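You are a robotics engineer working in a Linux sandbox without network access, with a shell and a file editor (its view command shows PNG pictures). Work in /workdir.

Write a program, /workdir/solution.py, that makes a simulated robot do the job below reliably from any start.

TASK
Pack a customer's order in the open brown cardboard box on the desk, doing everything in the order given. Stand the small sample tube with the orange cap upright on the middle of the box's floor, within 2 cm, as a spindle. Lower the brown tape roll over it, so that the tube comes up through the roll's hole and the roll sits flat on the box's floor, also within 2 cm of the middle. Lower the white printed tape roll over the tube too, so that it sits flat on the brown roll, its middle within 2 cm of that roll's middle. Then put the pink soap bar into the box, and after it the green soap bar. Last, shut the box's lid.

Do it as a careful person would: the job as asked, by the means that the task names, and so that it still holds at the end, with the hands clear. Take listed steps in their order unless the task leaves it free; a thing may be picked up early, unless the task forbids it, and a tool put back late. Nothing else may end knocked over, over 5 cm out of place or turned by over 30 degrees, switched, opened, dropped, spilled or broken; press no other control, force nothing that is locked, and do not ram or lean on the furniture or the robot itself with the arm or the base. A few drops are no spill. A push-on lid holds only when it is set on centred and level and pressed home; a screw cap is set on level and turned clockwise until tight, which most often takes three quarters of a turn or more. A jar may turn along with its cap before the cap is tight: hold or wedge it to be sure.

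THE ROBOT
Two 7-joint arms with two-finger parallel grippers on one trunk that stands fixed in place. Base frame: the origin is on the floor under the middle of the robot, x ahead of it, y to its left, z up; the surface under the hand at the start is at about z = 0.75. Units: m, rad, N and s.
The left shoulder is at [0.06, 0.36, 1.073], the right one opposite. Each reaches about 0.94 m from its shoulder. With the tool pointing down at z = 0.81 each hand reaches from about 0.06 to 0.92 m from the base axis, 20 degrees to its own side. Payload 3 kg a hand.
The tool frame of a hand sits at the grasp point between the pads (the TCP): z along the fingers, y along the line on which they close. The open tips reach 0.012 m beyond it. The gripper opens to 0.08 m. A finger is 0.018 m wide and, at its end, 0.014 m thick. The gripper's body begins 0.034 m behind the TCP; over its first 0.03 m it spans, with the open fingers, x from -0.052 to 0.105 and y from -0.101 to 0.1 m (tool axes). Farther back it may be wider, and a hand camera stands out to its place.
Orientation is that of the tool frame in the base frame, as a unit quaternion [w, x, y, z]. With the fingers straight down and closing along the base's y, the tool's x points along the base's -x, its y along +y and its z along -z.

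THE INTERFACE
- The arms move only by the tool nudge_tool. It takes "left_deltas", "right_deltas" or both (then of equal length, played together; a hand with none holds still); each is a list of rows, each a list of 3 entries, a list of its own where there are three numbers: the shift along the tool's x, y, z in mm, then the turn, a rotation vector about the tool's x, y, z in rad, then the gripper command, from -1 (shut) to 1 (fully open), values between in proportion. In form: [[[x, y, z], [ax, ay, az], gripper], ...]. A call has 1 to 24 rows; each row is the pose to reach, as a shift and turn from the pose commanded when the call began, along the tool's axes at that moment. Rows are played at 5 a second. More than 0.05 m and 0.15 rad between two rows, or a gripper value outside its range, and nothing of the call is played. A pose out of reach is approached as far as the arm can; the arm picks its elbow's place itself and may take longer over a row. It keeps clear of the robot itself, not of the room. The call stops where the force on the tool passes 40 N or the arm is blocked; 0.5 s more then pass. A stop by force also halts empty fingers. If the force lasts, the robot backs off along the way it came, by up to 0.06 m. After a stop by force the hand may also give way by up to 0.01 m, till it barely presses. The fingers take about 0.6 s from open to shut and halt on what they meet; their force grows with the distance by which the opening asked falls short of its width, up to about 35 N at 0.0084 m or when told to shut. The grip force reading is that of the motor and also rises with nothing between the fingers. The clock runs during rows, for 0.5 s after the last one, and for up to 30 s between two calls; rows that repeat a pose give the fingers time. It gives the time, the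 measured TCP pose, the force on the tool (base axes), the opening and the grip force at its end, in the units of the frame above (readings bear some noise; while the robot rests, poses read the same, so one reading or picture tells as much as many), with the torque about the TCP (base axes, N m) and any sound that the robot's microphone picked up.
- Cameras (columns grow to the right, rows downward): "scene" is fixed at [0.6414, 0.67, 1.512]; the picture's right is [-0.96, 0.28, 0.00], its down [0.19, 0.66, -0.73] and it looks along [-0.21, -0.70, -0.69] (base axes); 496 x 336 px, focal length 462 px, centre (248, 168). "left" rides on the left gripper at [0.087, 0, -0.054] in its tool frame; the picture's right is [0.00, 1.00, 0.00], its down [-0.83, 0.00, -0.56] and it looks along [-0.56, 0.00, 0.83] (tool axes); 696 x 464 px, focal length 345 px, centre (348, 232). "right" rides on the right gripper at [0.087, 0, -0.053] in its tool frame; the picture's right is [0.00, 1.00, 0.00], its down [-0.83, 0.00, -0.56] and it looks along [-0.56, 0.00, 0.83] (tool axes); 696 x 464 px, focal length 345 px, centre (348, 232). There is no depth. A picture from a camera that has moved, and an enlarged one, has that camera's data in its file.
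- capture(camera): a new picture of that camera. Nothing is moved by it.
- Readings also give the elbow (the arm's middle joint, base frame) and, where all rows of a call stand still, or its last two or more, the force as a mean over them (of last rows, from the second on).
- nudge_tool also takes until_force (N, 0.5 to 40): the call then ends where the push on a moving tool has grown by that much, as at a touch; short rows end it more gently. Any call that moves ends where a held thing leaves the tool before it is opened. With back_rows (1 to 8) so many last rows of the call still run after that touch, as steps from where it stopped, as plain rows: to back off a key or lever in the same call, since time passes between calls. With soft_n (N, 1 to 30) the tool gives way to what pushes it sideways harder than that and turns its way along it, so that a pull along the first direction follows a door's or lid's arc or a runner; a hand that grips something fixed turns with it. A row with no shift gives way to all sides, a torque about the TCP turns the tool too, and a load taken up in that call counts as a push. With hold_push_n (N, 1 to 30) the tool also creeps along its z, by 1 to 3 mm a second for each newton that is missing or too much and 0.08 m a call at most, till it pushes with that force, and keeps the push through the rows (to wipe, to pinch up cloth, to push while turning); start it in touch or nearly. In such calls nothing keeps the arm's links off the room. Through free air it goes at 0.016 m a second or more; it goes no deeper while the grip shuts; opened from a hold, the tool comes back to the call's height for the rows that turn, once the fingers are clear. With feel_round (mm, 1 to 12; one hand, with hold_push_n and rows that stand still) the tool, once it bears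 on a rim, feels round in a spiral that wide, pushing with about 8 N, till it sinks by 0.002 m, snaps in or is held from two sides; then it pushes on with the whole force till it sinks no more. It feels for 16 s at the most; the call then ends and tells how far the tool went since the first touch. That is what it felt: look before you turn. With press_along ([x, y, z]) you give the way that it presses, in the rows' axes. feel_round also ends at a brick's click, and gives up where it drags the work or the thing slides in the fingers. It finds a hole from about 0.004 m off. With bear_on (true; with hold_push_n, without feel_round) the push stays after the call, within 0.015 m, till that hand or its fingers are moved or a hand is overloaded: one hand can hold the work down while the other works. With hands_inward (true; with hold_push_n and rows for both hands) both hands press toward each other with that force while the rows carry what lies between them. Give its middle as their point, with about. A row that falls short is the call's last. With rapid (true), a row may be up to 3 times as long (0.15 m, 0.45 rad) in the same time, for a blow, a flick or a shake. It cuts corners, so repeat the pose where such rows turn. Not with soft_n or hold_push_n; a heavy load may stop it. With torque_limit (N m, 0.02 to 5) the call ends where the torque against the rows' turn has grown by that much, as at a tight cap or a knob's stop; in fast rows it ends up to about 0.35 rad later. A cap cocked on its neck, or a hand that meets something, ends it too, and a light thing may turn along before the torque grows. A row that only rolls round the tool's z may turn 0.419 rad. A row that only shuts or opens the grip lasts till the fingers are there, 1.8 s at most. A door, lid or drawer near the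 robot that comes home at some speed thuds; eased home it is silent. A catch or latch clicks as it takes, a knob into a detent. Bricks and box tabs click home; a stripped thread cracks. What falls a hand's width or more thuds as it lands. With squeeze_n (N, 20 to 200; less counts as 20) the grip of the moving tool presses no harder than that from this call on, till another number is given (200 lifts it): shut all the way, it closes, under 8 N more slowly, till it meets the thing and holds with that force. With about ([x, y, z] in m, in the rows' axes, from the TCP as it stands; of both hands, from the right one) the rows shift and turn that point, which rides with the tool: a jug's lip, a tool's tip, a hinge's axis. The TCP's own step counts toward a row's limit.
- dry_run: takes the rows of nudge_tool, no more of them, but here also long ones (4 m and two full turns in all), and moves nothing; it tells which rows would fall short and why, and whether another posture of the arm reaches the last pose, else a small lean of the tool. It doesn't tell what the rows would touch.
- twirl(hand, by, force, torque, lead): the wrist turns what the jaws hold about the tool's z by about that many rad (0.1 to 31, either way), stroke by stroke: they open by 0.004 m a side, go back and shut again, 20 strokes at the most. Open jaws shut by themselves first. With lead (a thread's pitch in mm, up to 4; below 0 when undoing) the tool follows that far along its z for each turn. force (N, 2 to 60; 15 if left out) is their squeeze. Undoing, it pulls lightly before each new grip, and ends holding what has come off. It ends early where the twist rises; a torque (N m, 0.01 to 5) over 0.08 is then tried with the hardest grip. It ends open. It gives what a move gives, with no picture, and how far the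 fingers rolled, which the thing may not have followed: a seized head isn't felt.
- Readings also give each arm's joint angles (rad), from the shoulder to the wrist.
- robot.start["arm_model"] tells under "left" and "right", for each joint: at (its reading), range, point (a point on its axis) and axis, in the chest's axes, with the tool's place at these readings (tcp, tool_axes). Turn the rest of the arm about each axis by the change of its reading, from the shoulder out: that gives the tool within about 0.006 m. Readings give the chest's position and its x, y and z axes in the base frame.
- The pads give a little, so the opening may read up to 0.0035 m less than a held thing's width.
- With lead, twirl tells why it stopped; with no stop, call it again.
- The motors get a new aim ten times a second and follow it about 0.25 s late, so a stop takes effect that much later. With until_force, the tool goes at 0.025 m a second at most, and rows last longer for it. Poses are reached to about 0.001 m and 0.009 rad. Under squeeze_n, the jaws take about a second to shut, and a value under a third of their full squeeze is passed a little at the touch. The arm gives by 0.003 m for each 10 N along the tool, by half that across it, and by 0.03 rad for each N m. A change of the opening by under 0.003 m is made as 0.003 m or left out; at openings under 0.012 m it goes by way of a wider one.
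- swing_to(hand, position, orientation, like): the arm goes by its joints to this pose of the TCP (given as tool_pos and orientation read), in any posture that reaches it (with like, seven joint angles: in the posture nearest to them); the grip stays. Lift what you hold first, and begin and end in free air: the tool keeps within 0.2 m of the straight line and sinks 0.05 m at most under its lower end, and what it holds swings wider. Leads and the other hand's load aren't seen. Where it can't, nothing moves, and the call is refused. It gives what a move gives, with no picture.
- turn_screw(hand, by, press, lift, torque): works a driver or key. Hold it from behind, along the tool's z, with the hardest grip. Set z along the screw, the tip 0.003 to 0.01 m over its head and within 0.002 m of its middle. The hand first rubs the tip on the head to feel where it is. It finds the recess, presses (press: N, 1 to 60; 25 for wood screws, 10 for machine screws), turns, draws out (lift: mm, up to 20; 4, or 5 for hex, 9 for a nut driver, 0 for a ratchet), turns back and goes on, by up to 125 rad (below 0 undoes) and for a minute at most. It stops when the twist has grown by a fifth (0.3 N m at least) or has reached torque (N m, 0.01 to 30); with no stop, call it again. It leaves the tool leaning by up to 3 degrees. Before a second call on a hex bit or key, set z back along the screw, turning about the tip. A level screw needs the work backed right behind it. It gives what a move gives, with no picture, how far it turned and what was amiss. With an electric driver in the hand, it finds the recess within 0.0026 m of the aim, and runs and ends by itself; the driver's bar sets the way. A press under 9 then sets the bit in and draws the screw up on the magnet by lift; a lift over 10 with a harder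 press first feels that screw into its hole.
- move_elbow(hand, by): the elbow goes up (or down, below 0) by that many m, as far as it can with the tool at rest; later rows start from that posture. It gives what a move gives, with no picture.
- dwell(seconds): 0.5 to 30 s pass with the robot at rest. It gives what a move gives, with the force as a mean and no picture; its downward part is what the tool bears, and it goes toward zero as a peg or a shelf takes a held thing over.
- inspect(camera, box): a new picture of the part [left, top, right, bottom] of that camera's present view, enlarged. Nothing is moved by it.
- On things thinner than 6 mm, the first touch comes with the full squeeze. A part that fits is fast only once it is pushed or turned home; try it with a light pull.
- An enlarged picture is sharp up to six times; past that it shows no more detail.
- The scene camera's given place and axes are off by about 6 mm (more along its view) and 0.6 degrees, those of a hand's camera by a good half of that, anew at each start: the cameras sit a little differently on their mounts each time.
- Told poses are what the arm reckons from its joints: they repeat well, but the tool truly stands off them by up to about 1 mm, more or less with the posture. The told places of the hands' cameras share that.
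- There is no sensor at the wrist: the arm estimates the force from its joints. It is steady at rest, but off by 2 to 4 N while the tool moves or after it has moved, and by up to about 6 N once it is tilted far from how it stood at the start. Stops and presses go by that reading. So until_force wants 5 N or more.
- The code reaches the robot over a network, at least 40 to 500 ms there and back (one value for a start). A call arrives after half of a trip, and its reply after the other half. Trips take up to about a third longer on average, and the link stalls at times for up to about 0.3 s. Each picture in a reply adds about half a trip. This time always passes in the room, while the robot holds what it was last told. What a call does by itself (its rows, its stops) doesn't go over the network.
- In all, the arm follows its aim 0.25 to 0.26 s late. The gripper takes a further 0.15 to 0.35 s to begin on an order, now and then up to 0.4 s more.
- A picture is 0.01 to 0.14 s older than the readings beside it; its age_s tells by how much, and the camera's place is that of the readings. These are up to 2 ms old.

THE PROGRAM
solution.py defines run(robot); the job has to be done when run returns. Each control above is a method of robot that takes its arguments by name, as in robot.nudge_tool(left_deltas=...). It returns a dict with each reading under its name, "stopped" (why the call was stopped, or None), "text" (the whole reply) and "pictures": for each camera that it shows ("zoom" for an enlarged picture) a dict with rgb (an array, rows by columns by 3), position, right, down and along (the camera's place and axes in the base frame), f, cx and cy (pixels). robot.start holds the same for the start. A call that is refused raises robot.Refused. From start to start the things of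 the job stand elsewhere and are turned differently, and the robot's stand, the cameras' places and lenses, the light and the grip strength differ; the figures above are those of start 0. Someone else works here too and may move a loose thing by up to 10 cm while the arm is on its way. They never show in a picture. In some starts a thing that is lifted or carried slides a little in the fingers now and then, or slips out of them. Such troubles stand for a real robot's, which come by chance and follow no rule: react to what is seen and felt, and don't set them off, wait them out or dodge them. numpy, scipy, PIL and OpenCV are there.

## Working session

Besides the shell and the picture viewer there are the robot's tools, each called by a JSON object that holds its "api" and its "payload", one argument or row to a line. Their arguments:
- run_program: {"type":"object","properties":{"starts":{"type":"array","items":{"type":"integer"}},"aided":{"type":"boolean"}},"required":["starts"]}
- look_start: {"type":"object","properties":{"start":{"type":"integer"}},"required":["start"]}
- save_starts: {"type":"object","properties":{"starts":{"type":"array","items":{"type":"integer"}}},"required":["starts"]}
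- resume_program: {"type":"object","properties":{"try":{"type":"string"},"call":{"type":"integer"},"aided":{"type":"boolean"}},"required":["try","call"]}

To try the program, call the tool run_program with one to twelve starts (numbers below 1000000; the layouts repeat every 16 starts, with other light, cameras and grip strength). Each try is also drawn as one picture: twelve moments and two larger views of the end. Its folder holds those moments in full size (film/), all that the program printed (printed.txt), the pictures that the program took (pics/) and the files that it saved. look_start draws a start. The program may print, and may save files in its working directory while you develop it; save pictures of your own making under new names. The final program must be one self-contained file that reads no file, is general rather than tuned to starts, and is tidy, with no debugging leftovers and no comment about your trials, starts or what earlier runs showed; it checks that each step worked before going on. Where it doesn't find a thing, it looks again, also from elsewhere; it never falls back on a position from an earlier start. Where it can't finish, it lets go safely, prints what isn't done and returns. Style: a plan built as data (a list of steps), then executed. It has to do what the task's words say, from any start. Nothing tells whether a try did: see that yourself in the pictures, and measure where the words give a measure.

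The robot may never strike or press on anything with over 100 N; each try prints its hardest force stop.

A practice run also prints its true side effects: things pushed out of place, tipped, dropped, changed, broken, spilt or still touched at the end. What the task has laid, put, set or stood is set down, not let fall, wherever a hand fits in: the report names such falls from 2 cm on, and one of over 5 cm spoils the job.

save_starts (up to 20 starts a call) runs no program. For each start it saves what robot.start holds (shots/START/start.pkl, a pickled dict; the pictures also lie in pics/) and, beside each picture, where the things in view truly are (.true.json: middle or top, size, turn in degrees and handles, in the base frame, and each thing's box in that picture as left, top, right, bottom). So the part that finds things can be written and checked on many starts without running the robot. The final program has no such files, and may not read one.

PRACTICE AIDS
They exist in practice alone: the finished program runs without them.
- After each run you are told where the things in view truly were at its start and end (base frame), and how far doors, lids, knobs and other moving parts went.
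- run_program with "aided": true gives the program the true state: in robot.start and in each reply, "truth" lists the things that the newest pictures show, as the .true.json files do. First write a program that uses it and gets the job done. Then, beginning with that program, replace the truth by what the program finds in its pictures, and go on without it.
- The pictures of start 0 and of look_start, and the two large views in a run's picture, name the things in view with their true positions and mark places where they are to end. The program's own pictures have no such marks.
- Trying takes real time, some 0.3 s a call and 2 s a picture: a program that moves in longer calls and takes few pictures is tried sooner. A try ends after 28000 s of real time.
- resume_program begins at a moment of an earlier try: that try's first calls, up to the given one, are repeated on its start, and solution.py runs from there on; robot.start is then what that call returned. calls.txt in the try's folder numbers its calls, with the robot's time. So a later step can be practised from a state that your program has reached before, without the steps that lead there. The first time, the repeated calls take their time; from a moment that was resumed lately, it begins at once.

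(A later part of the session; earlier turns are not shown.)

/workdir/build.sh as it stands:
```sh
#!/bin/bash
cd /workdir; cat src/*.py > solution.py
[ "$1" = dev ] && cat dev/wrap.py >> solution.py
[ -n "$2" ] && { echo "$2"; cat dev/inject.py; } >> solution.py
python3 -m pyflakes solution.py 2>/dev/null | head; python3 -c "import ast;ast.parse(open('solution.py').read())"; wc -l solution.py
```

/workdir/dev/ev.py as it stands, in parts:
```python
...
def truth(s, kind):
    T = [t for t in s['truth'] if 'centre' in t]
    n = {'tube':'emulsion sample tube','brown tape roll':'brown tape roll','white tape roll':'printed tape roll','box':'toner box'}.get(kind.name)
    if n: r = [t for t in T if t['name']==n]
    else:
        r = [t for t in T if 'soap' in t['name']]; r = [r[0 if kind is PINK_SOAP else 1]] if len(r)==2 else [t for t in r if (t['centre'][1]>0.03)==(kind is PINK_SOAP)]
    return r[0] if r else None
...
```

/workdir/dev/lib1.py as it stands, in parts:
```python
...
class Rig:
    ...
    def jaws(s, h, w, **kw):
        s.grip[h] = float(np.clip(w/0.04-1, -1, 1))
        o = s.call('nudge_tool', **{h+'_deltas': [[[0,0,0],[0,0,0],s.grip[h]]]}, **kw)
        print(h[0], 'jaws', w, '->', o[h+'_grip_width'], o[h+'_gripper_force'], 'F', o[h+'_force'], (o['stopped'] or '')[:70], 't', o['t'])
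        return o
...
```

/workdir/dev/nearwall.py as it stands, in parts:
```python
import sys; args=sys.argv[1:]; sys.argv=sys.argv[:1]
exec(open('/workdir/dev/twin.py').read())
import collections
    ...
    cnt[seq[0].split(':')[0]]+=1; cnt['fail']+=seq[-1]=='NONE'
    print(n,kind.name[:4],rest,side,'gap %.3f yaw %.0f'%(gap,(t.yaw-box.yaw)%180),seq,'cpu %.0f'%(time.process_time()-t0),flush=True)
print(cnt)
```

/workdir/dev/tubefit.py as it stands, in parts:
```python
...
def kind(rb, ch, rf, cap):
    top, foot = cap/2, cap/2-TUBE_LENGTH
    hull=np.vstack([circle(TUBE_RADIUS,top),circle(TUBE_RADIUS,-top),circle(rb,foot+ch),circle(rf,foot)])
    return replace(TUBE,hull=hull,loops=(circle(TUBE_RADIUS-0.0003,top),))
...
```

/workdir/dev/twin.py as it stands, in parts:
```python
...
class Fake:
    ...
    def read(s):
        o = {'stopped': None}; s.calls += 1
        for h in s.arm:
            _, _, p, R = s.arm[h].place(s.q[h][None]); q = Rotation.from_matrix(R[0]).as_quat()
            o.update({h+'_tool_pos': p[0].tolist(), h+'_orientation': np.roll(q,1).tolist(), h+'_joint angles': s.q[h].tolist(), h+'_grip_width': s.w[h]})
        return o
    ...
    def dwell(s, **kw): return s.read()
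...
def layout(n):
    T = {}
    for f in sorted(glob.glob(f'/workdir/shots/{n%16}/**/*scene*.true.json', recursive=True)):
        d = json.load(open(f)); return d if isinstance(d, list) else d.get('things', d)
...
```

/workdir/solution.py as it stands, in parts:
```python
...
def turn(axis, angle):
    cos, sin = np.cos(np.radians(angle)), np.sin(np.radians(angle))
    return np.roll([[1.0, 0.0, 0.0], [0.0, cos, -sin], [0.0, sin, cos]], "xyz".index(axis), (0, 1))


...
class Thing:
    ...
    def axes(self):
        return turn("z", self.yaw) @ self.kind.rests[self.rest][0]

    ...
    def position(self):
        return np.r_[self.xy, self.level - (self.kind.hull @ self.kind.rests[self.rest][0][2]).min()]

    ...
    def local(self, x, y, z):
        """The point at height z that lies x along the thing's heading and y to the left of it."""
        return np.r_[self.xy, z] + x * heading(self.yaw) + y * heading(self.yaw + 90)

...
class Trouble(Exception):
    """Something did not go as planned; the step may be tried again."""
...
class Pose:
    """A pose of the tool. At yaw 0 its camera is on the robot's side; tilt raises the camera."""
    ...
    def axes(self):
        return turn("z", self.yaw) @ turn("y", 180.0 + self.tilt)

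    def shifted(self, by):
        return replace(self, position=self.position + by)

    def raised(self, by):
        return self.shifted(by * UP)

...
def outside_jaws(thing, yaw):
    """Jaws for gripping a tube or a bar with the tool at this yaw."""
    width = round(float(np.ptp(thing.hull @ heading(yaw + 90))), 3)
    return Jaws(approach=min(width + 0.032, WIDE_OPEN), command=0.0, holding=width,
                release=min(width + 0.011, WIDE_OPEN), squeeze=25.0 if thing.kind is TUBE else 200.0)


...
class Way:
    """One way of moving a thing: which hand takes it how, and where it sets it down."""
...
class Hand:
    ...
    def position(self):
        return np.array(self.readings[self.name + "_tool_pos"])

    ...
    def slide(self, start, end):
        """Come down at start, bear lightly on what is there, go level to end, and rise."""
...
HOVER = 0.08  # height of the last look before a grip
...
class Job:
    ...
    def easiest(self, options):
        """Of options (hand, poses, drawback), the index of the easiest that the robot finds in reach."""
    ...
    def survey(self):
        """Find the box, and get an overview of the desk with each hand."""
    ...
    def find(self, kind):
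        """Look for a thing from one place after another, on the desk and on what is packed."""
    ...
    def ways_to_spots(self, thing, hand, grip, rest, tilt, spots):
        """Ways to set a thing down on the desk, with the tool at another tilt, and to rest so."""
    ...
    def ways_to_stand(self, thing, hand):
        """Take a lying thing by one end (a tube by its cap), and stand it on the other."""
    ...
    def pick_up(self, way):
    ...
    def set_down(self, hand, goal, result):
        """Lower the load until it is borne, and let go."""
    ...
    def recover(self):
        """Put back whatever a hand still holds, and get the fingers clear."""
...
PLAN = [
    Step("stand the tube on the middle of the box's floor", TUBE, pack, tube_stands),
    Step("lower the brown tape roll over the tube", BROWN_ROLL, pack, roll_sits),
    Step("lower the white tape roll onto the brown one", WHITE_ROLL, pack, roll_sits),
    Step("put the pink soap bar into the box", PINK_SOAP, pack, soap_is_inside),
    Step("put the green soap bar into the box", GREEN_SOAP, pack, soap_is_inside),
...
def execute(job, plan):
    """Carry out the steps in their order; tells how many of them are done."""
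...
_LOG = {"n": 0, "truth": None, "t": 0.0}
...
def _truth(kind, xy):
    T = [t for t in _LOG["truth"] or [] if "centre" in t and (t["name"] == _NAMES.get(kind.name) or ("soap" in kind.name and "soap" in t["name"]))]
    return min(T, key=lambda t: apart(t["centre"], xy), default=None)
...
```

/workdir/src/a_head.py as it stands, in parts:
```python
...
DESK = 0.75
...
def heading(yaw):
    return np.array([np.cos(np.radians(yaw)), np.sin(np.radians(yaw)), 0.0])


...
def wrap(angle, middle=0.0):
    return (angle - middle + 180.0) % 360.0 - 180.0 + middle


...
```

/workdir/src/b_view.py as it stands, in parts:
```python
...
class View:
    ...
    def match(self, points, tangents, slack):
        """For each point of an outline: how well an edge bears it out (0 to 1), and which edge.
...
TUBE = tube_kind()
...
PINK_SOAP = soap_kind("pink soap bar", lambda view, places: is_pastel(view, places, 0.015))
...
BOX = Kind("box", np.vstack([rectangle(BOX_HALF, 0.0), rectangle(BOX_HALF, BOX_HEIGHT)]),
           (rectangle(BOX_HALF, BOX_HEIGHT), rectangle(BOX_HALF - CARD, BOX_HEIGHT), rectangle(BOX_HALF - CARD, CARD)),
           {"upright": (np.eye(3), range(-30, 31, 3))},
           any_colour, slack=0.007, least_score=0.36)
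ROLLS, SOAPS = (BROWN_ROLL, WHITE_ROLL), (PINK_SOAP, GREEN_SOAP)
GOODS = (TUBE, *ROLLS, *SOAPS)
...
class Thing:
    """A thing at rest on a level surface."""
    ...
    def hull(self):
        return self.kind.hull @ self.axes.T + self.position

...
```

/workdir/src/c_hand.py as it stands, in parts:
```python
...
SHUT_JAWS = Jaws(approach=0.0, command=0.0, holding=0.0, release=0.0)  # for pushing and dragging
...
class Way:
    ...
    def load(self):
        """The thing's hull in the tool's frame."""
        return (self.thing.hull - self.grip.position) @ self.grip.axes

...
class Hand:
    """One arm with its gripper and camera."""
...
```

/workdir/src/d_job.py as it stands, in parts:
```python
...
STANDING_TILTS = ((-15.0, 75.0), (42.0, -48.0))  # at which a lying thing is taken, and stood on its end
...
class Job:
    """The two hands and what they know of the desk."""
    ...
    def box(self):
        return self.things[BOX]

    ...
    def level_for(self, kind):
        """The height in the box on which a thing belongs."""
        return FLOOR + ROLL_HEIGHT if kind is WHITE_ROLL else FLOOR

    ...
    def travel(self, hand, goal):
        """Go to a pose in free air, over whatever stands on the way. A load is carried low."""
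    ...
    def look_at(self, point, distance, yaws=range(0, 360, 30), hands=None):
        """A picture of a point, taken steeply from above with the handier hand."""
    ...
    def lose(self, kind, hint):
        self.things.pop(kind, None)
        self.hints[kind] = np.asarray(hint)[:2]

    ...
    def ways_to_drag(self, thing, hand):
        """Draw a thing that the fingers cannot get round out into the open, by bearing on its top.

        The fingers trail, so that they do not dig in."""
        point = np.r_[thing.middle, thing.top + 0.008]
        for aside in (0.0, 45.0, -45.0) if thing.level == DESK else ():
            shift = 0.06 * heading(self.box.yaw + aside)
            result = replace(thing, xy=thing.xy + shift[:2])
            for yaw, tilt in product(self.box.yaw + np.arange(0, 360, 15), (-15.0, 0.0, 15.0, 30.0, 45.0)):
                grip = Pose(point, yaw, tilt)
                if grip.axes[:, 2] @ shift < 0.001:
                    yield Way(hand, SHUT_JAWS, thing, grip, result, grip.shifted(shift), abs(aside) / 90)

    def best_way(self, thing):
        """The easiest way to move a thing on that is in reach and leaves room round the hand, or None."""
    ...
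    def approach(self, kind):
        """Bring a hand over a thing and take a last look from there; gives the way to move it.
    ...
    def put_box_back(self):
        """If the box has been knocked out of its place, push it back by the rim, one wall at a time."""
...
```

```bash
cd /workdir && cat > dev/slips.py <<'E'
import glob,re,numpy as np,collections
D=collections.defaultdict(list); n=collections.Counter()
for f in sorted(glob.glob('/workdir/runs/0*/log.txt')):
    run=f.split('/')[-2]
    if run<'009': continue
    goal=None; L=open(f).read().split('\n'); forced=False
    for i,l in enumerate(L):
        m=re.match(r'\s+\[(\d+)\] way (\w+)\s+(\w+) grip \[(.*?)\] (\S+) -> \[(.*?)\] (\S+)',l)
        if m: kind=m[2]; goal=np.array(m[6].split(),float); grip=np.array(m[4].split(),float); tilt=m[7].split('/')[1]; forced=False
        if l.startswith('Dropping'): forced=True
        m=re.match(r'\s+\[(\d+)\] [lr] \[(.*?)\] w=(\S+) F=.*?\] (.*)',l)
        if m and goal is not None:
            p=np.array(m[2].split(),float)
            if 'the force on' in m[4] and np.linalg.norm(p[:2]-goal[:2])<0.01:
                k=(kind if kind in('tube','brown','white') else 'soap', 'box' if goal[0]<0.4 and goal[1]<0.08 else 'desk'); D[k].append((round((p[2]-goal[2])*1000,1),run))
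            if 'held thing' in m[4] and not forced: print(run,kind,'t',m[1],'at',p,'w',m[3],'grip',grip,'goal',goal,tilt,m[4][:20])
for k,v in D.items():
    z=np.array([a for a,_ in v]); print(k,len(z),np.percentile(z,[0,5,50,95,100]).round(1),[x for x in v if abs(x[0]-np.median(z))>3])
E
python3 dev/slips.py
```

```text
011_start35 green t 267 at [ 0.5862 -0.0693  0.8654] w 0.0 grip [ 0.675 -0.092  0.768] goal [ 0.507 -0.048  0.814] -48 stopped in row 8 (ri
014_start37 tube t 52 at [ 0.4685 -0.0879  0.8648] w 0.0182 grip [ 0.469 -0.088  0.815] goal [ 0.335 -0.138  0.819] 15 stopped in row 3 (le
014_start37 green t 363 at [ 0.5177 -0.0779  0.8701] w 0.0 grip [ 0.714 -0.052  0.768] goal [ 0.467 -0.086  0.814] -48 stopped in row 12 (l
014_start43 green t 297 at [ 0.4729 -0.0252  0.8729] w 0.0 grip [ 0.474 -0.025  0.823] goal [ 0.31  -0.193  0.827] 0 stopped in row 3 (le
016_start45 green t 263 at [ 0.5962 -0.0531  0.8712] w 0.0 grip [ 0.661 -0.021  0.768] goal [ 0.567 -0.067  0.814] 75 stopped in row 13 (l
016_start48 green t 258 at [ 0.6845 -0.0781  0.8178] w 0.0279 grip [ 0.685 -0.078  0.768] goal [ 0.519 -0.05   0.814] 75 stopped in row 3 (le
016_start48 green t 292 at [ 0.6817 -0.0763  0.8182] w 0.0344 grip [ 0.682 -0.076  0.768] goal [ 0.519 -0.05   0.814] 75 stopped in row 3 (le
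016_start52 pink t 214 at [0.5122 0.0198 0.8787] w 0.0417 grip [0.561 0.041 0.823] goal [ 0.363 -0.044  0.827] 0 stopped in row 6 (le
018_start67 pink t 166 at [0.6897 0.1237 0.846 ] w 0.0 grip [0.707 0.108 0.768] goal [0.618 0.186 0.814] 75 stopped in row 4 (le
029_start8 tube t 48 at [0.5547 0.0369 0.866 ] w 0.0 grip [0.555 0.037 0.815] goal [ 0.29  -0.098  0.819] 15 stopped in row 3 (le
029_start8 tube t 79 at [0.5561 0.0363 0.8651] w 0.0182 grip [0.556 0.036 0.815] goal [ 0.284 -0.098  0.819] 15 stopped in row 3 (le
029_start8 pink t 437 at [0.5349 0.0121 0.879 ] w 0.0 grip [0.557 0.038 0.823] goal [ 0.309 -0.196  0.827] 0 stopped in row 6 (le
029_start8 pink t 467 at [ 0.4255 -0.1407  0.8942] w 0.0 grip [0.546 0.027 0.823] goal [ 0.309 -0.196  0.827] 0 stopped in row 5 (le
('tube', 'box') 43 [-1.  -0.9 -0.1  0.5 12.8] [(np.float64(12.8), '017_start59')]
('brown', 'box') 37 [-1.2 -0.9 -0.1  0.4  1. ] []
('white', 'box') 37 [-1.1 -0.7 -0.2  0.3  0.6] []
('soap', 'desk') 85 [-4.9 -1.2  0.3  1.6  5.1] [(np.float64(-4.9), '011_start34'), (np.float64(5.1), '015_start41')]
('soap', 'box') 5 [3.5 3.8 5.2 8.5 9. ] [(np.float64(9.0), '011_start35')]
('tube', 'desk') 6 [-0.8 -0.7 -0.2  9.2 12.1] [(np.float64(12.1), '017_start60')]
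```

```bash
cd /workdir && python3 - <<'E'
import pickle,glob
for run in ('029_start8',):
    last=None
    for f in sorted(glob.glob(f'runs/{run}/v*.pkl')):
        d=pickle.load(open(f,'rb'))
        b=[(t['centre'],t.get('yaw')) for t in d['truth'] or [] if t['name']=='toner box' and 'centre' in t]
        if b and b!=last: print(run,f[-8:],b); last=b
E
sed -n 136,150p runs/029_start8/log.txt | cut -c1-200; echo; sed -n 168,192p runs/029_start8/log.txt | cut -c1-200; echo;  grep -n -A14 "Cycle 3" runs/029_start5/log.txt | cut -c1-200
```

```text
029_start8 v001.pkl [([0.288, -0.098, 0.806], 92.0)]
029_start8 v026.pkl [([0.268, -0.103, 0.806], 97.0)]
    [343] l [0.5389 0.1689 0.8227] w=0.0517 F=[-0.4, 0.2, 0.4]  
Cycle 1 t=344 v25 OK stand[lyi -0.010 98]r98/42/0.052 box[upr 0.150 146]l146/0/0.052
    [355] l [0.4012 0.0044 0.8938] w=0.08 F=[0.8, 0.1, 0.6]  ['heard: thud']
    [356] l [0.4012 0.0044 0.8938] w=0.063 F=[0.7, 0.0, 0.4]  
Dropped [([-0.045, 0.218], 0.765, 157.0), ([0.304, 0.015], 0.762, -45.0)]
    v26 pink  on  r=0.070 s=0.23 [ 0.303 -0.047] yaw 3 err [ -19.8 -167.9] z [0.75, 0.781] tilt 6
    v26 pink  lyi r=0.250 s=0.52 [0.323 0.125] yaw 157 err [-0.1  4.1] z [0.75, 0.781] tilt 6
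  [363] way pink  left grip [0.323 0.125 0.768] 67/45 -> [0.601 0.209 0.768] 90/45 cpu 2.6
    v27 pink  lyi r=0.008 s=0.62 [0.323 0.122] yaw 157 err [0.2 1.2] z [0.75, 0.781] tilt 6
    v27 pink  lyi r=0.110 s=0.62 [0.323 0.122] yaw 157 err [0.1 1.2] z [0.75, 0.781] tilt 6
  [368] way pink  left grip [0.323 0.122 0.768] 67/45 -> [0.601 0.209 0.768] 90/45 cpu 1.7
    [377] l [0.3238 0.1222 0.7679] w=0.0761 F=[0.2, -0.6, 0.5]  
    [378] l [0.3238 0.1222 0.7681] w=0.0761 F=[1.0, -0.3, 0.7]  
    [387] l [0.6021 0.2096 0.7684] w=0.0761 F=[1.4, 0.1, -0.1] stopped in row 6 (left hand): the force on th 
    [388] l [0.6021 0.2095 0.7684] w=0.08 F=[1.3, 0.0, -0.1]  

Cycle 2 t=435 v29 OK shift[lyi -0.088 155]l65/45/0.076 stand[lyi 0.198 178]l-2/42/0.052 box[upr 0.165 27]l-153/0/0.052
    [437] l [0.5349 0.0121 0.879 ] w=0.0 F=[0.2, 1.7, 0.4] stopped in row 6 (left hand): the held thing  
  while carrying: the pink soap bar slipped out of the fingers
    [439] l [0.5349 0.0122 0.8789] w=0.08 F=[-0.2, 1.8, 0.7]  
    [440] l [0.5349 0.0122 0.8788] w=0.063 F=[-0.2, 1.7, 0.7]  
Dropped [([0.176, 0.118], 0.788, -128.0), ([0.304, 0.015], 0.762, -45.0)]
    v30 pink  upr r=0.250 s=0.67 [0.545 0.027] yaw 52 err [-2.2  0. ] z [0.75, 0.826] tilt 90
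  [447] way pink  left grip [0.545 0.027 0.823] -128/0 -> [ 0.309 -0.196  0.827] 92/0 cpu 1.1
    v31 green lyi r=0.008 s=0.47 [ 0.675 -0.073] yaw 135 err [-1.6 -0.4] z [0.75, 0.774] tilt 0
    v31 green lyi r=0.110 s=0.47 [ 0.675 -0.073] yaw 135 err [-1.6 -0.4] z [0.75, 0.774] tilt 0
    v31 pink  upr r=0.008 s=0.78 [0.546 0.027] yaw 51 err [-1.4  0.1] z [0.75, 0.826] tilt 90
    v31 pink  upr r=0.110 s=0.72 [0.546 0.027] yaw 51 err [-1.4  0.1] z [0.75, 0.826] tilt 90
  [450] way pink  left grip [0.546 0.027 0.823] -129/0 -> [ 0.309 -0.196  0.827] 92/0 cpu 0.1
    [458] l [0.5453 0.0267 0.8228] w=0.0517 F=[-0.6, -0.5, 1.4]  
    [459] l [0.5453 0.0267 0.8229] w=0.0517 F=[-0.5, -0.5, 1.5]  
Cycle 3 t=461 v31 OK box[upr 0.149 50]l-130/0/0.052
    [467] l [ 0.4255 -0.1407  0.8942] w=0.0 F=[-0.1, 1.0, -0.6] stopped in row 5 (left hand): the held thing  
  while carrying: the pink soap bar slipped out of the fingers
    [468] l [ 0.4253 -0.141   0.8944] w=0.08 F=[-0.1, 0.7, -0.1]  
    [470] l [ 0.4253 -0.141   0.8944] w=0.063 F=[0.1, 0.7, -0.1]  
Dropped [([0.115, 0.01], 0.762, -141.0), ([0.304, 0.015], 0.762, -45.0)]
    [475] move_elbow [1.471, 0.38, -0.543, 1.845, 0.04, 1.023, 1.88] [0.1211, 0.182, 1.34] None
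    v32 pink  upr r=0.070 s=0.24 [ 0.316 -0.08 ] yaw 89 err [-172.8    3.2] z [0.75, 0.774] tilt 0
    v32 pink  lyi r=0.250 s=0.62 [ 0.486 -0.083] yaw 39 err [-2.7  0.1] z [0.75, 0.774] tilt 0
  [482] way pink  left grip [ 0.506 -0.067  0.768] -141/-15 -> [0.601 0.203 0.814] -90/75 cpu 3.5

143:Cycle 3 t=460 v26 OK shift[upr 0.029 113]r23/45/0.024 box[upr 0.188 85]l-95/0/0.052
144-    [469] l [ 0.4588 -0.1631  0.9019] w=0.0795 F=[-0.9, 1.4, 0.7]  ['heard: thud']
145-    [470] l [ 0.4587 -0.1631  0.902 ] w=0.0627 F=[-0.7, 1.7, 1.3]  
146-Dropped [([0.319, -0.268], 0.038, 19.0), ([0.317, 0.085], 0.762, 46.0)]
147-    [476] move_elbow [1.424, 0.464, -0.59, 1.73, 0.328, 1.026, 2.037] [0.135, 0.1659, 1.3249] None
148-    v27 pink  on  r=0.070 s=0.23 [ 0.377 -0.1  ] yaw 2 err [-355.7  -68.1] z [0.75, 0.774] tilt 0
149-    v27 pink  lyi r=0.250 s=0.26 [0.433 0.046] yaw 93 err [-299.9   77.8] z [0.75, 0.774] tilt 0
150-    [489] move_elbow [0.112, -0.625, -0.314, 2.435, -0.187, 1.311, -0.096] [-0.0579, 0.3991, 1.375] None
151-    v28 pink  lyi r=0.250 s=0.32 [0.803 0.003] yaw 90 err [69.6 35.4] z [0.75, 0.774] tilt 0
152-    v29 pink  lyi r=0.250 s=0.46 [ 0.802 -0.06 ] yaw 90 err [ 69.4 -27.6] z [0.75, 0.774] tilt 0
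153-  [498] way pink  right grip [ 0.802 -0.086  0.768] 90/-15 -> [0.539 0.152 0.814] 150/75 cpu 7.3
154-    v30 green lyi r=0.008 s=0.70 [ 0.733 -0.03 ] yaw 47 err [-0.2  1.9] z [0.75, 0.774] tilt 0
155-    v30 green lyi r=0.110 s=0.70 [ 0.733 -0.03 ] yaw 47 err [-0.2  1.9] z [0.75, 0.774] tilt 0
156-    v30 pink  lyi r=0.008 s=0.38 [ 0.806 -0.06 ] yaw 88 err [ 72.6 -27.5] z [0.75, 0.774] tilt 0
157-    v30 pink  upr r=0.110 s=0.37 [ 0.833 -0.159] yaw 127 err [  99.8 -127.3] z [0.75, 0.774] tilt 0
```

View /workdir/runs/029_start8/film.png

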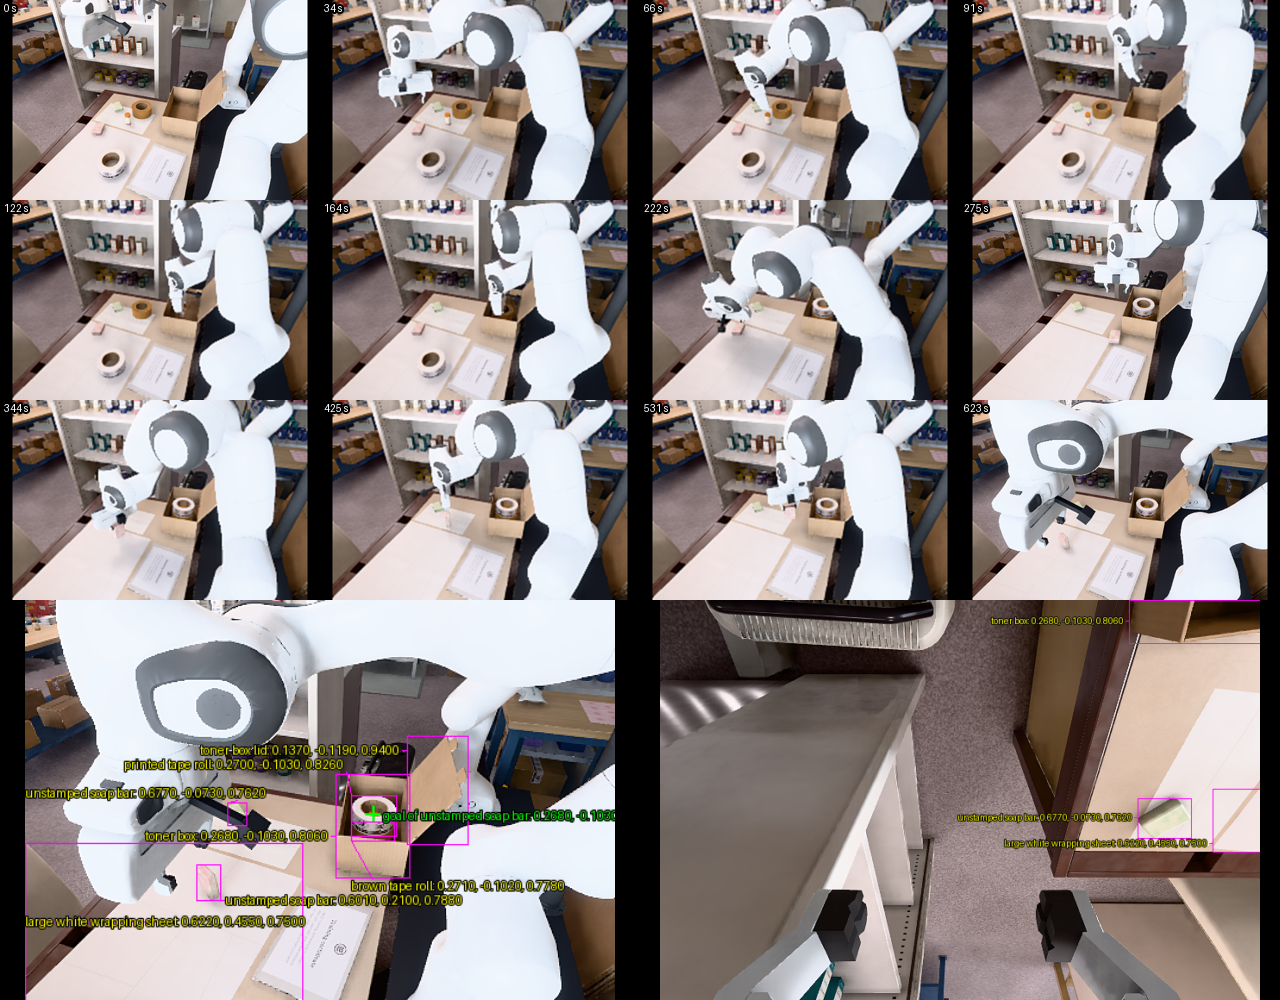

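```bash
cd /workdir && python3 - <<'E'
import glob,re,numpy as np
for f in sorted(glob.glob('runs/01[6-9]*/log.txt')):
    out={}
    for l in open(f):
        m=re.match(r'\s+\[(\d+)\] way (\w+)\s+(\w+) grip \[(.*?)\] (\S+) -> \[(.*?)\] (\S+)',l)
        if m and m[2] in('pink','green'):
            g=np.array(m[6].split(),float); p=np.array(m[4].split(),float)
            if g[0]<0.4:
                s=(p[0]-(g[0]+0.07))/(p[0]-g[0]); out[m[2]]=f"{m[2]} {m[3][0]} from {p[:2]} to {g[:2]} crosses wall at y={p[1]+s*(g[1]-p[1]):.2f}"
    if out: print(f.split('/')[1],*out.values(),sep=' | ')
E
```

```text
016_start44 | pink l from [ 0.578 -0.087] to [ 0.311 -0.195] crosses wall at y=-0.17 | green l from [0.509 0.069] to [0.304 0.001] crosses wall at y=0.02
016_start45 | pink l from [0.513 0.242] to [ 0.31  -0.196] crosses wall at y=-0.04 | green l from [ 0.565 -0.073] to [0.302 0.   ] crosses wall at y=-0.02
016_start46 | pink l from [0.543 0.029] to [ 0.311 -0.195] crosses wall at y=-0.13 | green l from [0.542 0.257] to [0.303 0.001] crosses wall at y=0.08
016_start47 | pink l from [ 0.642 -0.068] to [ 0.309 -0.194] crosses wall at y=-0.17 | green l from [ 0.642 -0.069] to [0.3   0.002] crosses wall at y=-0.01
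016_start48 | pink l from [ 0.512 -0.054] to [ 0.309 -0.195] crosses wall at y=-0.15 | green l from [ 0.514 -0.053] to [0.303 0.001] crosses wall at y=-0.02
016_start49 | pink l from [ 0.527 -0.077] to [ 0.31  -0.197] crosses wall at y=-0.16 | green l from [ 0.527 -0.076] to [ 0.304 -0.001] crosses wall at y=-0.02
016_start50 | pink l from [ 0.629 -0.079] to [ 0.309 -0.197] crosses wall at y=-0.17 | green l from [0.729 0.145] to [ 0.302 -0.001] crosses wall at y=0.02
016_start51 | pink l from [0.622 0.069] to [ 0.324 -0.131] crosses wall at y=-0.08
016_start52 | pink l from [0.535 0.026] to [ 0.371 -0.24 ] crosses wall at y=-0.13 | green l from [0.533 0.177] to [ 0.363 -0.044] crosses wall at y=0.05
016_start53 | pink l from [ 0.58  -0.031] to [ 0.349 -0.04 ] crosses wall at y=-0.04 | green l from [ 0.579 -0.032] to [ 0.359 -0.236] crosses wall at y=-0.17
016_start54 | pink l from [0.543 0.26 ] to [ 0.31  -0.196] crosses wall at y=-0.06 | green l from [ 0.564 -0.034] to [0.304 0.   ] crosses wall at y=-0.01
016_start55 | pink l from [0.575 0.074] to [ 0.332 -0.152] crosses wall at y=-0.09 | green r from [ 0.57  -0.033] to [0.338 0.044] crosses wall at y=0.02
018_start51 | pink l from [0.508 0.06 ] to [ 0.332 -0.13 ] crosses wall at y=-0.05 | green r from [0.62  0.191] to [0.331 0.065] crosses wall at y=0.10
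018_start64 | pink l from [0.492 0.023] to [ 0.311 -0.196] crosses wall at y=-0.11 | green l from [0.609 0.153] to [0.304 0.   ] crosses wall at y=0.04
018_start65 | pink l from [0.531 0.064] to [ 0.31  -0.195] crosses wall at y=-0.11 | green l from [0.575 0.15 ] to [0.304 0.001] crosses wall at y=0.04
018_start66 | pink l from [ 0.542 -0.006] to [ 0.309 -0.195] crosses wall at y=-0.14 | green l from [0.613 0.171] to [0.301 0.   ] crosses wall at y=0.04
018_start67 | pink l from [0.547 0.11 ] to [ 0.33  -0.131] crosses wall at y=-0.05 | green r from [0.621 0.193] to [0.329 0.065] crosses wall at y=0.10
018_start68 | pink l from [0.633 0.16 ] to [ 0.373 -0.239] crosses wall at y=-0.13 | green l from [0.533 0.177] to [ 0.363 -0.043] crosses wall at y=0.05
018_start69 | pink l from [0.476 0.004] to [ 0.359 -0.236] crosses wall at y=-0.09 | green l from [0.505 0.053] to [ 0.349 -0.041] crosses wall at y=0.00
018_start70 | pink l from [0.554 0.114] to [ 0.309 -0.195] crosses wall at y=-0.11 | green l from [0.542 0.262] to [0.304 0.001] crosses wall at y=0.08
```

```bash
cd /workdir && cat > /tmp/t104.py <<'E'
import sys; sys.argv=sys.argv[:1]
exec(open('/workdir/dev/twin.py').read())
for dx,dy,yaw in ((0,0,66),(-.003,0,66),(0.003,0,66),(0,0,72),(0,0,60),(-.004,0,90),(-0.01,0,80)):
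    n=104; r=Fake(n); st={'truth':layout(n)}; W=r.world={}; r.lid=False
    for k in (BOX,*GOODS):
        t=truth(st,k); W[k]=Thing(k,next(iter(k.rests)),np.array(t['centre'][:2]),t['yaw']-(90 if k is BOX else 0),DESK,0.9)
    job=r.job=Job(r); job.spots={k:W[k].xy for k in GOODS}; box=W[BOX]
    for k in (TUBE,*ROLLS): W[k]=replace(W[k],xy=box.xy,level=job.level_for(k))
    t=W[PINK_SOAP]=Thing(PINK_SOAP,'on edge',np.array([0.413+dx,-0.122+dy]),yaw); job.things=dict(W); Hand.look=lambda s: None
    for h in job.hands: job.travel(h,h.home)
    job.look_at((*t.xy,DESK),0.3); w=job.best_way(t)
    gap=((t.hull[:,:2]-box.xy)@heading(box.yaw)[:2]).min()-0.085
    if w is None: print(gap,'NONE'); continue
    fam='drag' if w.jaws is SHUT_JAWS else 'box' if w.result.level>DESK else 'stand' if w.result.rest!=t.rest else 'shift'
    print('gap %.3f'%gap,yaw,fam,w.hand.name,wrap(w.grip.yaw-box.yaw),w.grip.tilt,w.jaws,w.drawback)
E
python3 /tmp/t104.py; ls runs/020_start104/pics | sed -n 70,100p | grep png | tr '\n' ' '; grep -n . runs/020_start104/calls.txt | wc -l
```

```text
gap 0.013 66 drag right 0.0 45.0 Jaws(approach=0.0, command=0.0, holding=0.0, release=0.0, squeeze=200.0) 0.0
gap 0.010 66 drag right 0.0 30.0 Jaws(approach=0.0, command=0.0, holding=0.0, release=0.0, squeeze=200.0) 0.0
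gap 0.016 66 drag right 15.0 45.0 Jaws(approach=0.0, command=0.0, holding=0.0, release=0.0, squeeze=200.0) 0.0
gap 0.016 72 shift right -20.0 45.0 Jaws(approach=0.08, command=0.0, holding=0.076, release=0.08, squeeze=200.0) 1.052
gap 0.010 60 shift right 15.0 30.0 Jaws(approach=np.float64(0.07), command=0.0, holding=0.024, release=0.035, squeeze=200.0) 0.7686666666666667
gap 0.022 90 shift right -2.0 30.0 Jaws(approach=0.08, command=0.0, holding=0.076, release=0.08, squeeze=200.0) 1.052
gap 0.010 80 drag right 15.0 45.0 Jaws(approach=0.0, command=0.0, holding=0.0, release=0.0, squeeze=200.0) 0.0
198_left.png 201_left.png 204_left.png 207_left.png 211_left.png 214_left.png 217_left.png 220_left.png 224_left.png 190
```

```bash
cd /workdir && cat > dev/dragtest.py <<'E'

# ================================================================ development: drags in the open
def _test(robot):
    job = Job(robot); job.survey(); kind = PINK_SOAP; spot = np.array([0.6, 0.15])
    def true(kind, xy):
        _LOG["truth"] = robot.capture(camera="scene")["truth"]; t = _truth(kind, xy); return t["centre"], t.get("yaw"), t.get("tilt")
    def do(ways):
        ways = list(ways); w = ways[job.easiest([(w.hand, [w.grip.raised(HOVER), w.grip, w.goal.raised(HOVER), w.goal], 0.0) for w in ways])]
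        w.hand.opening = w.jaws.approach; job.travel(w.hand, w.grip.raised(HOVER)); job.pick_up(w)
        job.travel(w.hand, w.goal.raised(0.04)); job.set_down(w.hand, w.goal, w.result)
    def upright(kind):
        t = job.find(kind)
        if t.rest != "upright":
            job.spots = {kind: spot}; do(w for h in job.hands for w in job.ways_to_stand(t, h)); t = job.find(kind)
        return t
    def on_edge():
        t = upright(kind); point = np.r_[t.xy, t.top - 0.014]
        do(w for h in job.hands[1:] for q in (90, -90) for w in job.ways_to_spots(t, h, Pose(point, t.yaw + q, -15.0), "on edge", 75.0, [spot]))
        return job.find(kind)
    def drag(t, way, tilt):
        shift = 0.06 * heading(way); grip = Pose(np.r_[t.middle, t.top + 0.008], way, tilt); before = true(t.kind, t.xy)
        assert grip.axes[:, 2] @ shift < 0.001
        best = job.easiest([(h, [grip.raised(HOVER), grip, grip.shifted(shift)], 0.0) for h in job.hands]); hand = job.hands[best]
        hand.opening = 0.0; job.travel(hand, grip.raised(HOVER)); note = ""
        try: hand.slide(grip, grip.shifted(shift))
        except Trouble as trouble: note = str(trouble)
        robot.dwell(seconds=1.5); after = true(t.kind, t.xy)
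        print("Drag", t.kind.name, t.rest, "rel yaw %.0f" % ((t.yaw - way) % 180), "tilt", tilt, "moved", np.round((np.subtract(after[0], before[0])) @ turn("z", way), 3), after, note)
    across = lambda t, by: wrap(t.yaw + 90 + by, 0.0) if abs(wrap(t.yaw + 90 + by)) < 90 else wrap(t.yaw - 90 + by)
    for name, act in [
        ("lying 45", lambda: (lambda t: drag(t, across(t, 0) if abs(across(t, 0)) < 60 else 0.0, 45.0))(job.find(kind))),
        ("edge 45", lambda: (lambda t: drag(t, across(t, 20), 45.0))(on_edge())),
        ("edge 30", lambda: (lambda t: drag(t, across(t, 0), 30.0))(on_edge())),
        ("upright", lambda: (lambda t: drag(t, 0.0, 30.0))(upright(kind))),
        ("tube", lambda: drag(job.find(TUBE), 0.0, 15.0)),
        ("tube lying", lambda: (lambda t: drag(t, across(t, 0), 45.0))(job.find(TUBE)))]:
        try: act()
        except (Trouble, TypeError) as trouble: print(name, "trouble", trouble); job.recover()
_run = _test
E
./build.sh dev && cat dev/dragtest.py >> solution.py
```

```text
1448 solution.py
```

{"api": "run_program", "payload": {
  "starts": [8,7],
  "aided": true
}}

```text
start 8: the program ran to its end; ended at 183 s after 95 calls; force stops 0; side effects: test tube tipped; picture: runs/030_start8/film.png
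truly, at the start (base frame, m): emulsion sample tube middle [0.556, 0.038, 0.788], turned -134.0 degrees; toner box top [0.288, -0.098, 0.754], turned 92.0 degrees; brown tape roll middle [0.522, -0.078, 0.774], turned 51.0 degrees; printed tape roll middle [0.517, 0.299, 0.774], turned -66.0 degrees; unstamped soap bar middle [0.687, 0.123, 0.762], turned -78.0 degrees; toner box middle [0.288, -0.098, 0.806], turned 92.0 degrees; unstamped soap bar middle [0.677, -0.073, 0.762], turned -45.0 degrees; toner box lid middle [0.157, -0.102, 0.94], turned to 120.0 degrees (shut 0.0, open 130.0)
truly, at the end (base frame, m): emulsion sample tube middle [0.583, 0.021, 0.764], turned -89.0 degrees; toner box top [0.287, -0.099, 0.754], turned 92.0 degrees; brown tape roll middle [0.508, -0.098, 0.774], turned 32.0 degrees; printed tape roll middle [0.517, 0.299, 0.774], turned -66.0 degrees; unstamped soap bar middle [0.684, 0.122, 0.762], turned -77.0 degrees; toner box middle [0.287, -0.099, 0.806], turned 92.0 degrees; unstamped soap bar middle [0.677, -0.073, 0.762], turned -45.0 degrees; toner box lid middle [0.154, -0.104, 0.939], turned to 121.3 degrees (shut 0.0, open 130.0); wrapping paper offcut middle [0.6, -0.012, 0.75], its own corners [[0.741, -0.111, 0.75], [0.757, 0.058, 0.75], [0.459, 0.087, 0.75], [0.443, -0.082, 0.75]], 100% lying open; certificate holder middle [0.318, 0.26, 0.752], turned 82.0 degrees
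truly, parts that move: toner box lid turns from 0 (shut) to 130 (open) degrees: 120 at the start, 120 to 121.3 on the way, 121.3 at the end
lying 45 trouble list indices must be integers or slices, not NoneType
edge 45 trouble the left hand was stopped: stopped in row 4 (left hand): the arm was blocked (hand on something outside); the commanded pose is now the measured one
edge 30 trouble the left hand was stopped: stopped in row 4 (left hand): the arm was blocked (hand on something outside); the commanded pose is now the measured one
upright trouble the left hand was stopped: stopped in row 4 (left hand): the arm was blocked (hand on something outside); the commanded pose is now the measured one
Drag tube upright rel yaw 0 tilt 15.0 moved [ 0.026  0.    -0.024] ([0.582, 0.038, 0.764], -90.0, 89) 
Drag tube lying rel yaw 90 tilt 45.0 moved [0.017 0.001 0.   ] ([0.583, 0.021, 0.764], -89.0, 89) 
END done=0 t=183 cpu=24

start 7: the program ran to its end; ended at 250 s after 111 calls; force stops 0; side effects: test tube tipped; picture: runs/030_start7/film.png
truly, at the start (base frame, m): emulsion sample tube middle [0.575, 0.075, 0.788], turned -162.0 degrees; brown tape roll middle [0.57, -0.034, 0.774], turned 15.0 degrees; printed tape roll middle [0.526, 0.305, 0.774], turned -89.0 degrees; unstamped soap bar middle [0.713, 0.086, 0.762], turned 110.0 degrees; toner box middle [0.317, -0.053, 0.806], turned 88.0 degrees; unstamped soap bar middle [0.741, -0.047, 0.762], turned 59.0 degrees; toner box lid middle [0.186, -0.049, 0.94], turned to 120.0 degrees (shut 0.0, open 130.0)
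truly, at the end (base frame, m): emulsion sample tube middle [0.605, 0.078, 0.764], turned -98.0 degrees; brown tape roll middle [0.571, -0.033, 0.774], turned 14.0 degrees; printed tape roll middle [0.561, 0.297, 0.774], turned -82.0 degrees; unstamped soap bar middle [0.656, 0.149, 0.788], turned 36.0 degrees; toner box middle [0.317, -0.053, 0.806], turned 88.0 degrees; unstamped soap bar middle [0.741, -0.047, 0.762], turned 59.0 degrees; toner box lid middle [0.186, -0.049, 0.94], turned to 120.0 degrees (shut 0.0, open 130.0); wrapping paper offcut middle [0.6, -0.012, 0.75], its own corners [[0.741, -0.111, 0.75], [0.758, 0.058, 0.75], [0.459, 0.087, 0.75], [0.443, -0.082, 0.75]], 100% lying open; certificate holder middle [0.318, 0.26, 0.752], turned 82.0 degrees; top desk pedestal drawer middle [0.63, -0.005, 0.483], slid to 0.0 (shut 0.0, open 0.425); large white wrapping sheet middle [0.639, 0.457, 0.75], its own corners [[0.825, 0.091, 0.75], [0.812, 0.83, 0.75], [0.452, 0.824, 0.752], [0.465, 0.084, 0.75]], 100% lying open
truly, parts that move: toner box lid turns from 0 (shut) to 130 (open) degrees: 120 at the start, 120 to 120 on the way, 120 at the end; top desk pedestal drawer slides from 0 (shut) to 425 (open) mm: 0 at the start, 0 to 0 on the way, 0 at the end
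lying 45 trouble list indices must be integers or slices, not NoneType
edge 45 trouble the pink soap bar met something on its way down
edge 30 trouble the pink soap bar met something on its way down
Drag pink soap bar upright rel yaw 59 tilt 30.0 moved [0.056 0.    0.   ] ([0.656, 0.149, 0.788], 36.0, 90) 
Drag tube upright rel yaw 0 tilt 15.0 moved [ 0.029  0.003 -0.024] ([0.605, 0.078, 0.764], -98.0, 89) 
Drag tube lying rel yaw 90 tilt 45.0 moved [0. 0. 0.] ([0.605, 0.078, 0.764], -98.0, 89) the left hand met something on its way down
END done=0 t=250 cpu=24
```

```bash
cd /workdir && sed -i 's/shift = 0.06 \* heading(self.box.yaw + aside)/shift = 0.04 * heading(self.box.yaw + aside)/' src/d_job.py && cat > dev/dragtest.py <<'E'

# ================================================================ development: set a bar near the box, push the box up to it, fetch it
def _test(robot):
    job = Job(robot); job.survey(); execute(job, PLAN[:3]); kind = PINK_SOAP; home = job.box.xy.copy()
    rng = np.random.default_rng(int(robot.start["pictures"]["scene"]["rgb"].sum()))
    def true(xy):
        T = _LOG["truth"] = robot.capture(camera="scene")["truth"]; t = _truth(kind, xy)
        return t and (t["centre"], t.get("yaw"), t.get("tilt")), [t["centre"][:2] for t in T if "centre" in t and t["name"] in ("toner box", "wrapping paper offcut")]
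    def do(family, t):
        job.ways_to_box = job.ways_to_stand = job.ways_to_shift = job.ways_to_drag = family
        try: w = job.best_way(t)
        finally: del job.ways_to_box, job.ways_to_stand, job.ways_to_shift, job.ways_to_drag
        if w is None: raise Trouble("no set-up")
        w.hand.opening = w.jaws.approach; job.travel(w.hand, w.grip.raised(HOVER)); job.pick_up(w)
        job.travel(w.hand, w.goal.raised(0.04)); job.set_down(w.hand, w.goal, w.result); return job.find(kind)
    def push(to):
        look = job.look_into_box; real = job.box; job.things[BOX] = replace(real, xy=np.array(to))
        def first(*a): job.things[BOX] = real; del job.look_into_box; return look(*a)
        job.look_into_box = first; job.put_box_back()
    def fetch():
        seq = []
        for _ in range(4):
            try:
                for _ in range(5):
                    way = job.approach(kind); t = way.thing
                    fam = "drag" if way.jaws is SHUT_JAWS else "box" if way.result.level > DESK else "stand" if way.result.rest != t.rest else "shift"
                    seq.append(f"{fam}[{t.rest[:3]} {((t.hull[:, :2] - job.box.xy) @ heading(job.box.yaw)[:2]).min() - 0.085:.3f} {(t.yaw - job.box.yaw) % 180:.0f}]{way.hand.name[0]}{wrap(way.grip.yaw - job.box.yaw):.0f}/{way.grip.tilt:.0f}/{way.jaws.holding}")
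                    if fam == "box": job.things[kind] = t; return True, seq
                    if fam == "drag": way.hand.slide(way.grip, way.goal); continue
                    job.pick_up(way); job.travel(way.hand, way.goal.raised(0.04)); job.set_down(way.hand, way.goal, way.result)
            except (Trouble, robot.Refused) as trouble:
                seq.append(f"<{trouble}>")
                if isinstance(trouble, Blocked) and job.chosen: job.blocked.append(job.chosen)
                job.recover(); job.put_box_back()
        return False, seq
    fetch()
    for rest, yaw, y in _CASES:
        try:
            t = job.things[kind]; box = job.box
            if rest == "on edge":
                t = do(lambda t, h: (w for q in (90, -90) for a, b in STANDING_TILTS for w in job.ways_to_spots(t, h, Pose(np.r_[t.xy, t.top - 0.014], t.yaw + q, a), rest, b, [np.array([0.57, 0.13]), np.array([0.55, 0.0])])), t)
            else:
                t = do(lambda t, h: (w for q in (0, 180) for a, b in STANDING_TILTS for w in job.ways_to_spots(t, h, Pose(np.r_[t.xy, t.top - 0.014], t.yaw + q, a), rest, b, [np.array([0.57, 0.13]), np.array([0.55, 0.0])])), t)
            result = replace(t, yaw=box.yaw + yaw); half = np.ptp(result.hull @ heading(box.yaw)) / 2
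            def near(t, h):
                for gap in (0.05, 0.06, 0.07, 0.08):
                    res = replace(result, xy=box.local(0.085 + gap + half, y, 0)[:2])
                    for q in (0, 90, 180, 270):
                        for tilt in (15.0, 30.0, 45.0):
                            g = Pose(np.r_[t.xy, max(DESK + 0.018, t.top - 0.006)], t.yaw + q, tilt)
                            for flip in (0, 180):
                                yield Way(h, outside_jaws(t, g.yaw), t, g, res, Pose(np.r_[res.xy, g.position[2]], res.yaw + q + flip, tilt), 20 * gap)
            t = do(near, t); gap = ((t.hull[:, :2] - box.xy) @ heading(box.yaw)[:2]).min() - 0.085
            push(box.xy + (gap - rng.uniform(0.002, 0.008)) * heading(box.yaw)[:2]); print("Set", rest, yaw, true(t.xy))
            job.lose(kind, t.xy); ok, seq = fetch(); job.blocked.clear(); print("Fetch", ok, f"t={_LOG['t']:.0f} v{_LOG['n']}", *seq, true(t.xy))
            if not ok: break
            push(home)
        except Trouble as trouble:
            print("set-up trouble", rest, yaw, trouble); job.recover(); fetch()
_run = _test
E
./build.sh dev && echo '_CASES = [("on edge", 70, 0.0), ("lying", 80, 0.03), ("on edge", 105, 0.05), ("lying", 110, 0.0)]' >> solution.py && cat dev/dragtest.py >> solution.py
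```

```text
1448 solution.py
```

{"api": "run_program", "payload": {
  "starts": [8,3],
  "aided": true
}}

```text
start 8: the program ran to its end; ended at 534 s after 306 calls; force stops 0; side effects: none; picture: runs/031_start8/film.png
truly, at the start (base frame, m): emulsion sample tube middle [0.556, 0.038, 0.788], turned -134.0 degrees; toner box top [0.288, -0.098, 0.754], turned 92.0 degrees; brown tape roll middle [0.522, -0.078, 0.774], turned 51.0 degrees; printed tape roll middle [0.517, 0.299, 0.774], turned -66.0 degrees; unstamped soap bar middle [0.687, 0.123, 0.762], turned -78.0 degrees; toner box middle [0.288, -0.098, 0.806], turned 92.0 degrees; unstamped soap bar middle [0.677, -0.073, 0.762], turned -45.0 degrees; toner box lid middle [0.157, -0.102, 0.94], turned to 120.0 degrees (shut 0.0, open 130.0)
truly, at the end (base frame, m): brown tape roll middle [0.29, -0.099, 0.778], turned 35.0 degrees; printed tape roll middle [0.288, -0.1, 0.826], turned -52.0 degrees; unstamped soap bar middle [0.541, -0.021, 0.788], turned 98.0 degrees; toner box middle [0.288, -0.098, 0.806], turned 92.0 degrees; unstamped soap bar middle [0.677, -0.073, 0.762], turned -46.0 degrees; toner box lid middle [0.157, -0.102, 0.94], turned to 120.0 degrees (shut 0.0, open 130.0); wrapping paper offcut middle [0.601, -0.011, 0.75], its own corners [[0.741, -0.112, 0.75], [0.76, 0.057, 0.75], [0.462, 0.09, 0.75], [0.443, -0.079, 0.75]], 100% lying open; certificate holder middle [0.318, 0.26, 0.752], turned 82.0 degrees
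truly, parts that move: toner box lid turns from 0 (shut) to 130 (open) degrees: 120 at the start, 120 to 120 on the way, 120 at the end
set-up trouble on edge 70 the pink soap bar is not to be seen
set-up trouble lying 80 the pink soap bar met something on its way down
set-up trouble on edge 105 the pink soap bar slipped out of the fingers
set-up trouble lying 110 the pink soap bar slipped out of the fingers
END done=3 t=533 cpu=74

start 3: the program ran to its end; ended at 836 s after 405 calls; force stops 0; side effects: none; picture: runs/031_start3/film.png
truly, at the start (base frame, m): emulsion sample tube middle [0.623, 0.07, 0.788], turned -80.0 degrees; brown tape roll middle [0.508, -0.048, 0.774], turned 173.0 degrees; printed tape roll middle [0.516, 0.296, 0.774], turned -20.0 degrees; unstamped soap bar middle [0.722, 0.086, 0.762], turned 122.0 degrees; toner box middle [0.313, -0.032, 0.806], turned 90.0 degrees; unstamped soap bar middle [0.701, -0.094, 0.762], turned 179.0 degrees; toner box lid middle [0.182, -0.032, 0.94], turned to 120.0 degrees (shut 0.0, open 130.0)
truly, at the end (base frame, m): emulsion sample tube middle [0.319, -0.03, 0.791], turned -35.0 degrees; printed tape roll middle [0.318, -0.031, 0.826], turned -6.0 degrees; unstamped soap bar middle [0.569, 0.182, 0.788], turned -52.0 degrees; toner box middle [0.318, -0.03, 0.806], turned 91.0 degrees; unstamped soap bar middle [0.726, -0.093, 0.762], turned 168.0 degrees; toner box lid middle [0.186, -0.032, 0.94], turned to 120.3 degrees (shut 0.0, open 130.0); wrapping paper offcut middle [0.642, 0.006, 0.75], its own corners [[0.763, -0.117, 0.75], [0.81, 0.046, 0.749], [0.522, 0.13, 0.75], [0.475, -0.034, 0.75]], 100% lying open; certificate holder middle [0.318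, 0.26, 0.752], turned 82.0 degrees; large white wrapping sheet middle [0.65, 0.475, 0.75], its own corners [[0.837, 0.108, 0.75], [0.823, 0.848, 0.75], [0.463, 0.841, 0.751], [0.478, 0.101, 0.75]], 100% lying open
truly, parts that move: toner box lid turns from 0 (shut) to 130 (open) degrees: 120 at the start, 120 to 120.3 on the way, 120.3 at the end; top desk pedestal drawer slides from 0 (shut) to 425 (open) mm: 0 at the start, 0 to 0 on the way, 0 at the end
Set on edge 70 (([0.523, -0.028, 0.776], 76.0, 90), [[0.386, -0.032], [0.612, -0.009]])
Fetch True t=430 v27 shift[on  0.032 75]l-15/30/0.076 stand[on  0.135 90]l-90/42/0.024 shift[upr 0.065 119]l-151/0/0.024 box[upr 0.127 150]l-30/0/0.052 (([0.725, -0.094, 0.762], 179.0, 0), [[0.386, -0.032], [0.624, -0.013]])
set-up trouble lying 80 the pink soap bar met something on its way down
Set on edge 105 (([0.506, 0.021, 0.776], 108.0, 90), [[0.393, -0.03], [0.628, -0.011]])
Fetch True t=749 v47 drag[on  0.003 108]l-15/45/0.0 shift[on  0.029 150]l-30/45/0.024 stand[on  0.109 120]l-60/42/0.024 box[upr 0.064 120]l-60/0/0.052 (([0.569, 0.182, 0.788], -97.0, 90), [[0.393, -0.03], [0.652, -0.003]])
set-up trouble lying 110 the pink soap bar met something on its way down
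END done=3 t=833 cpu=135
```

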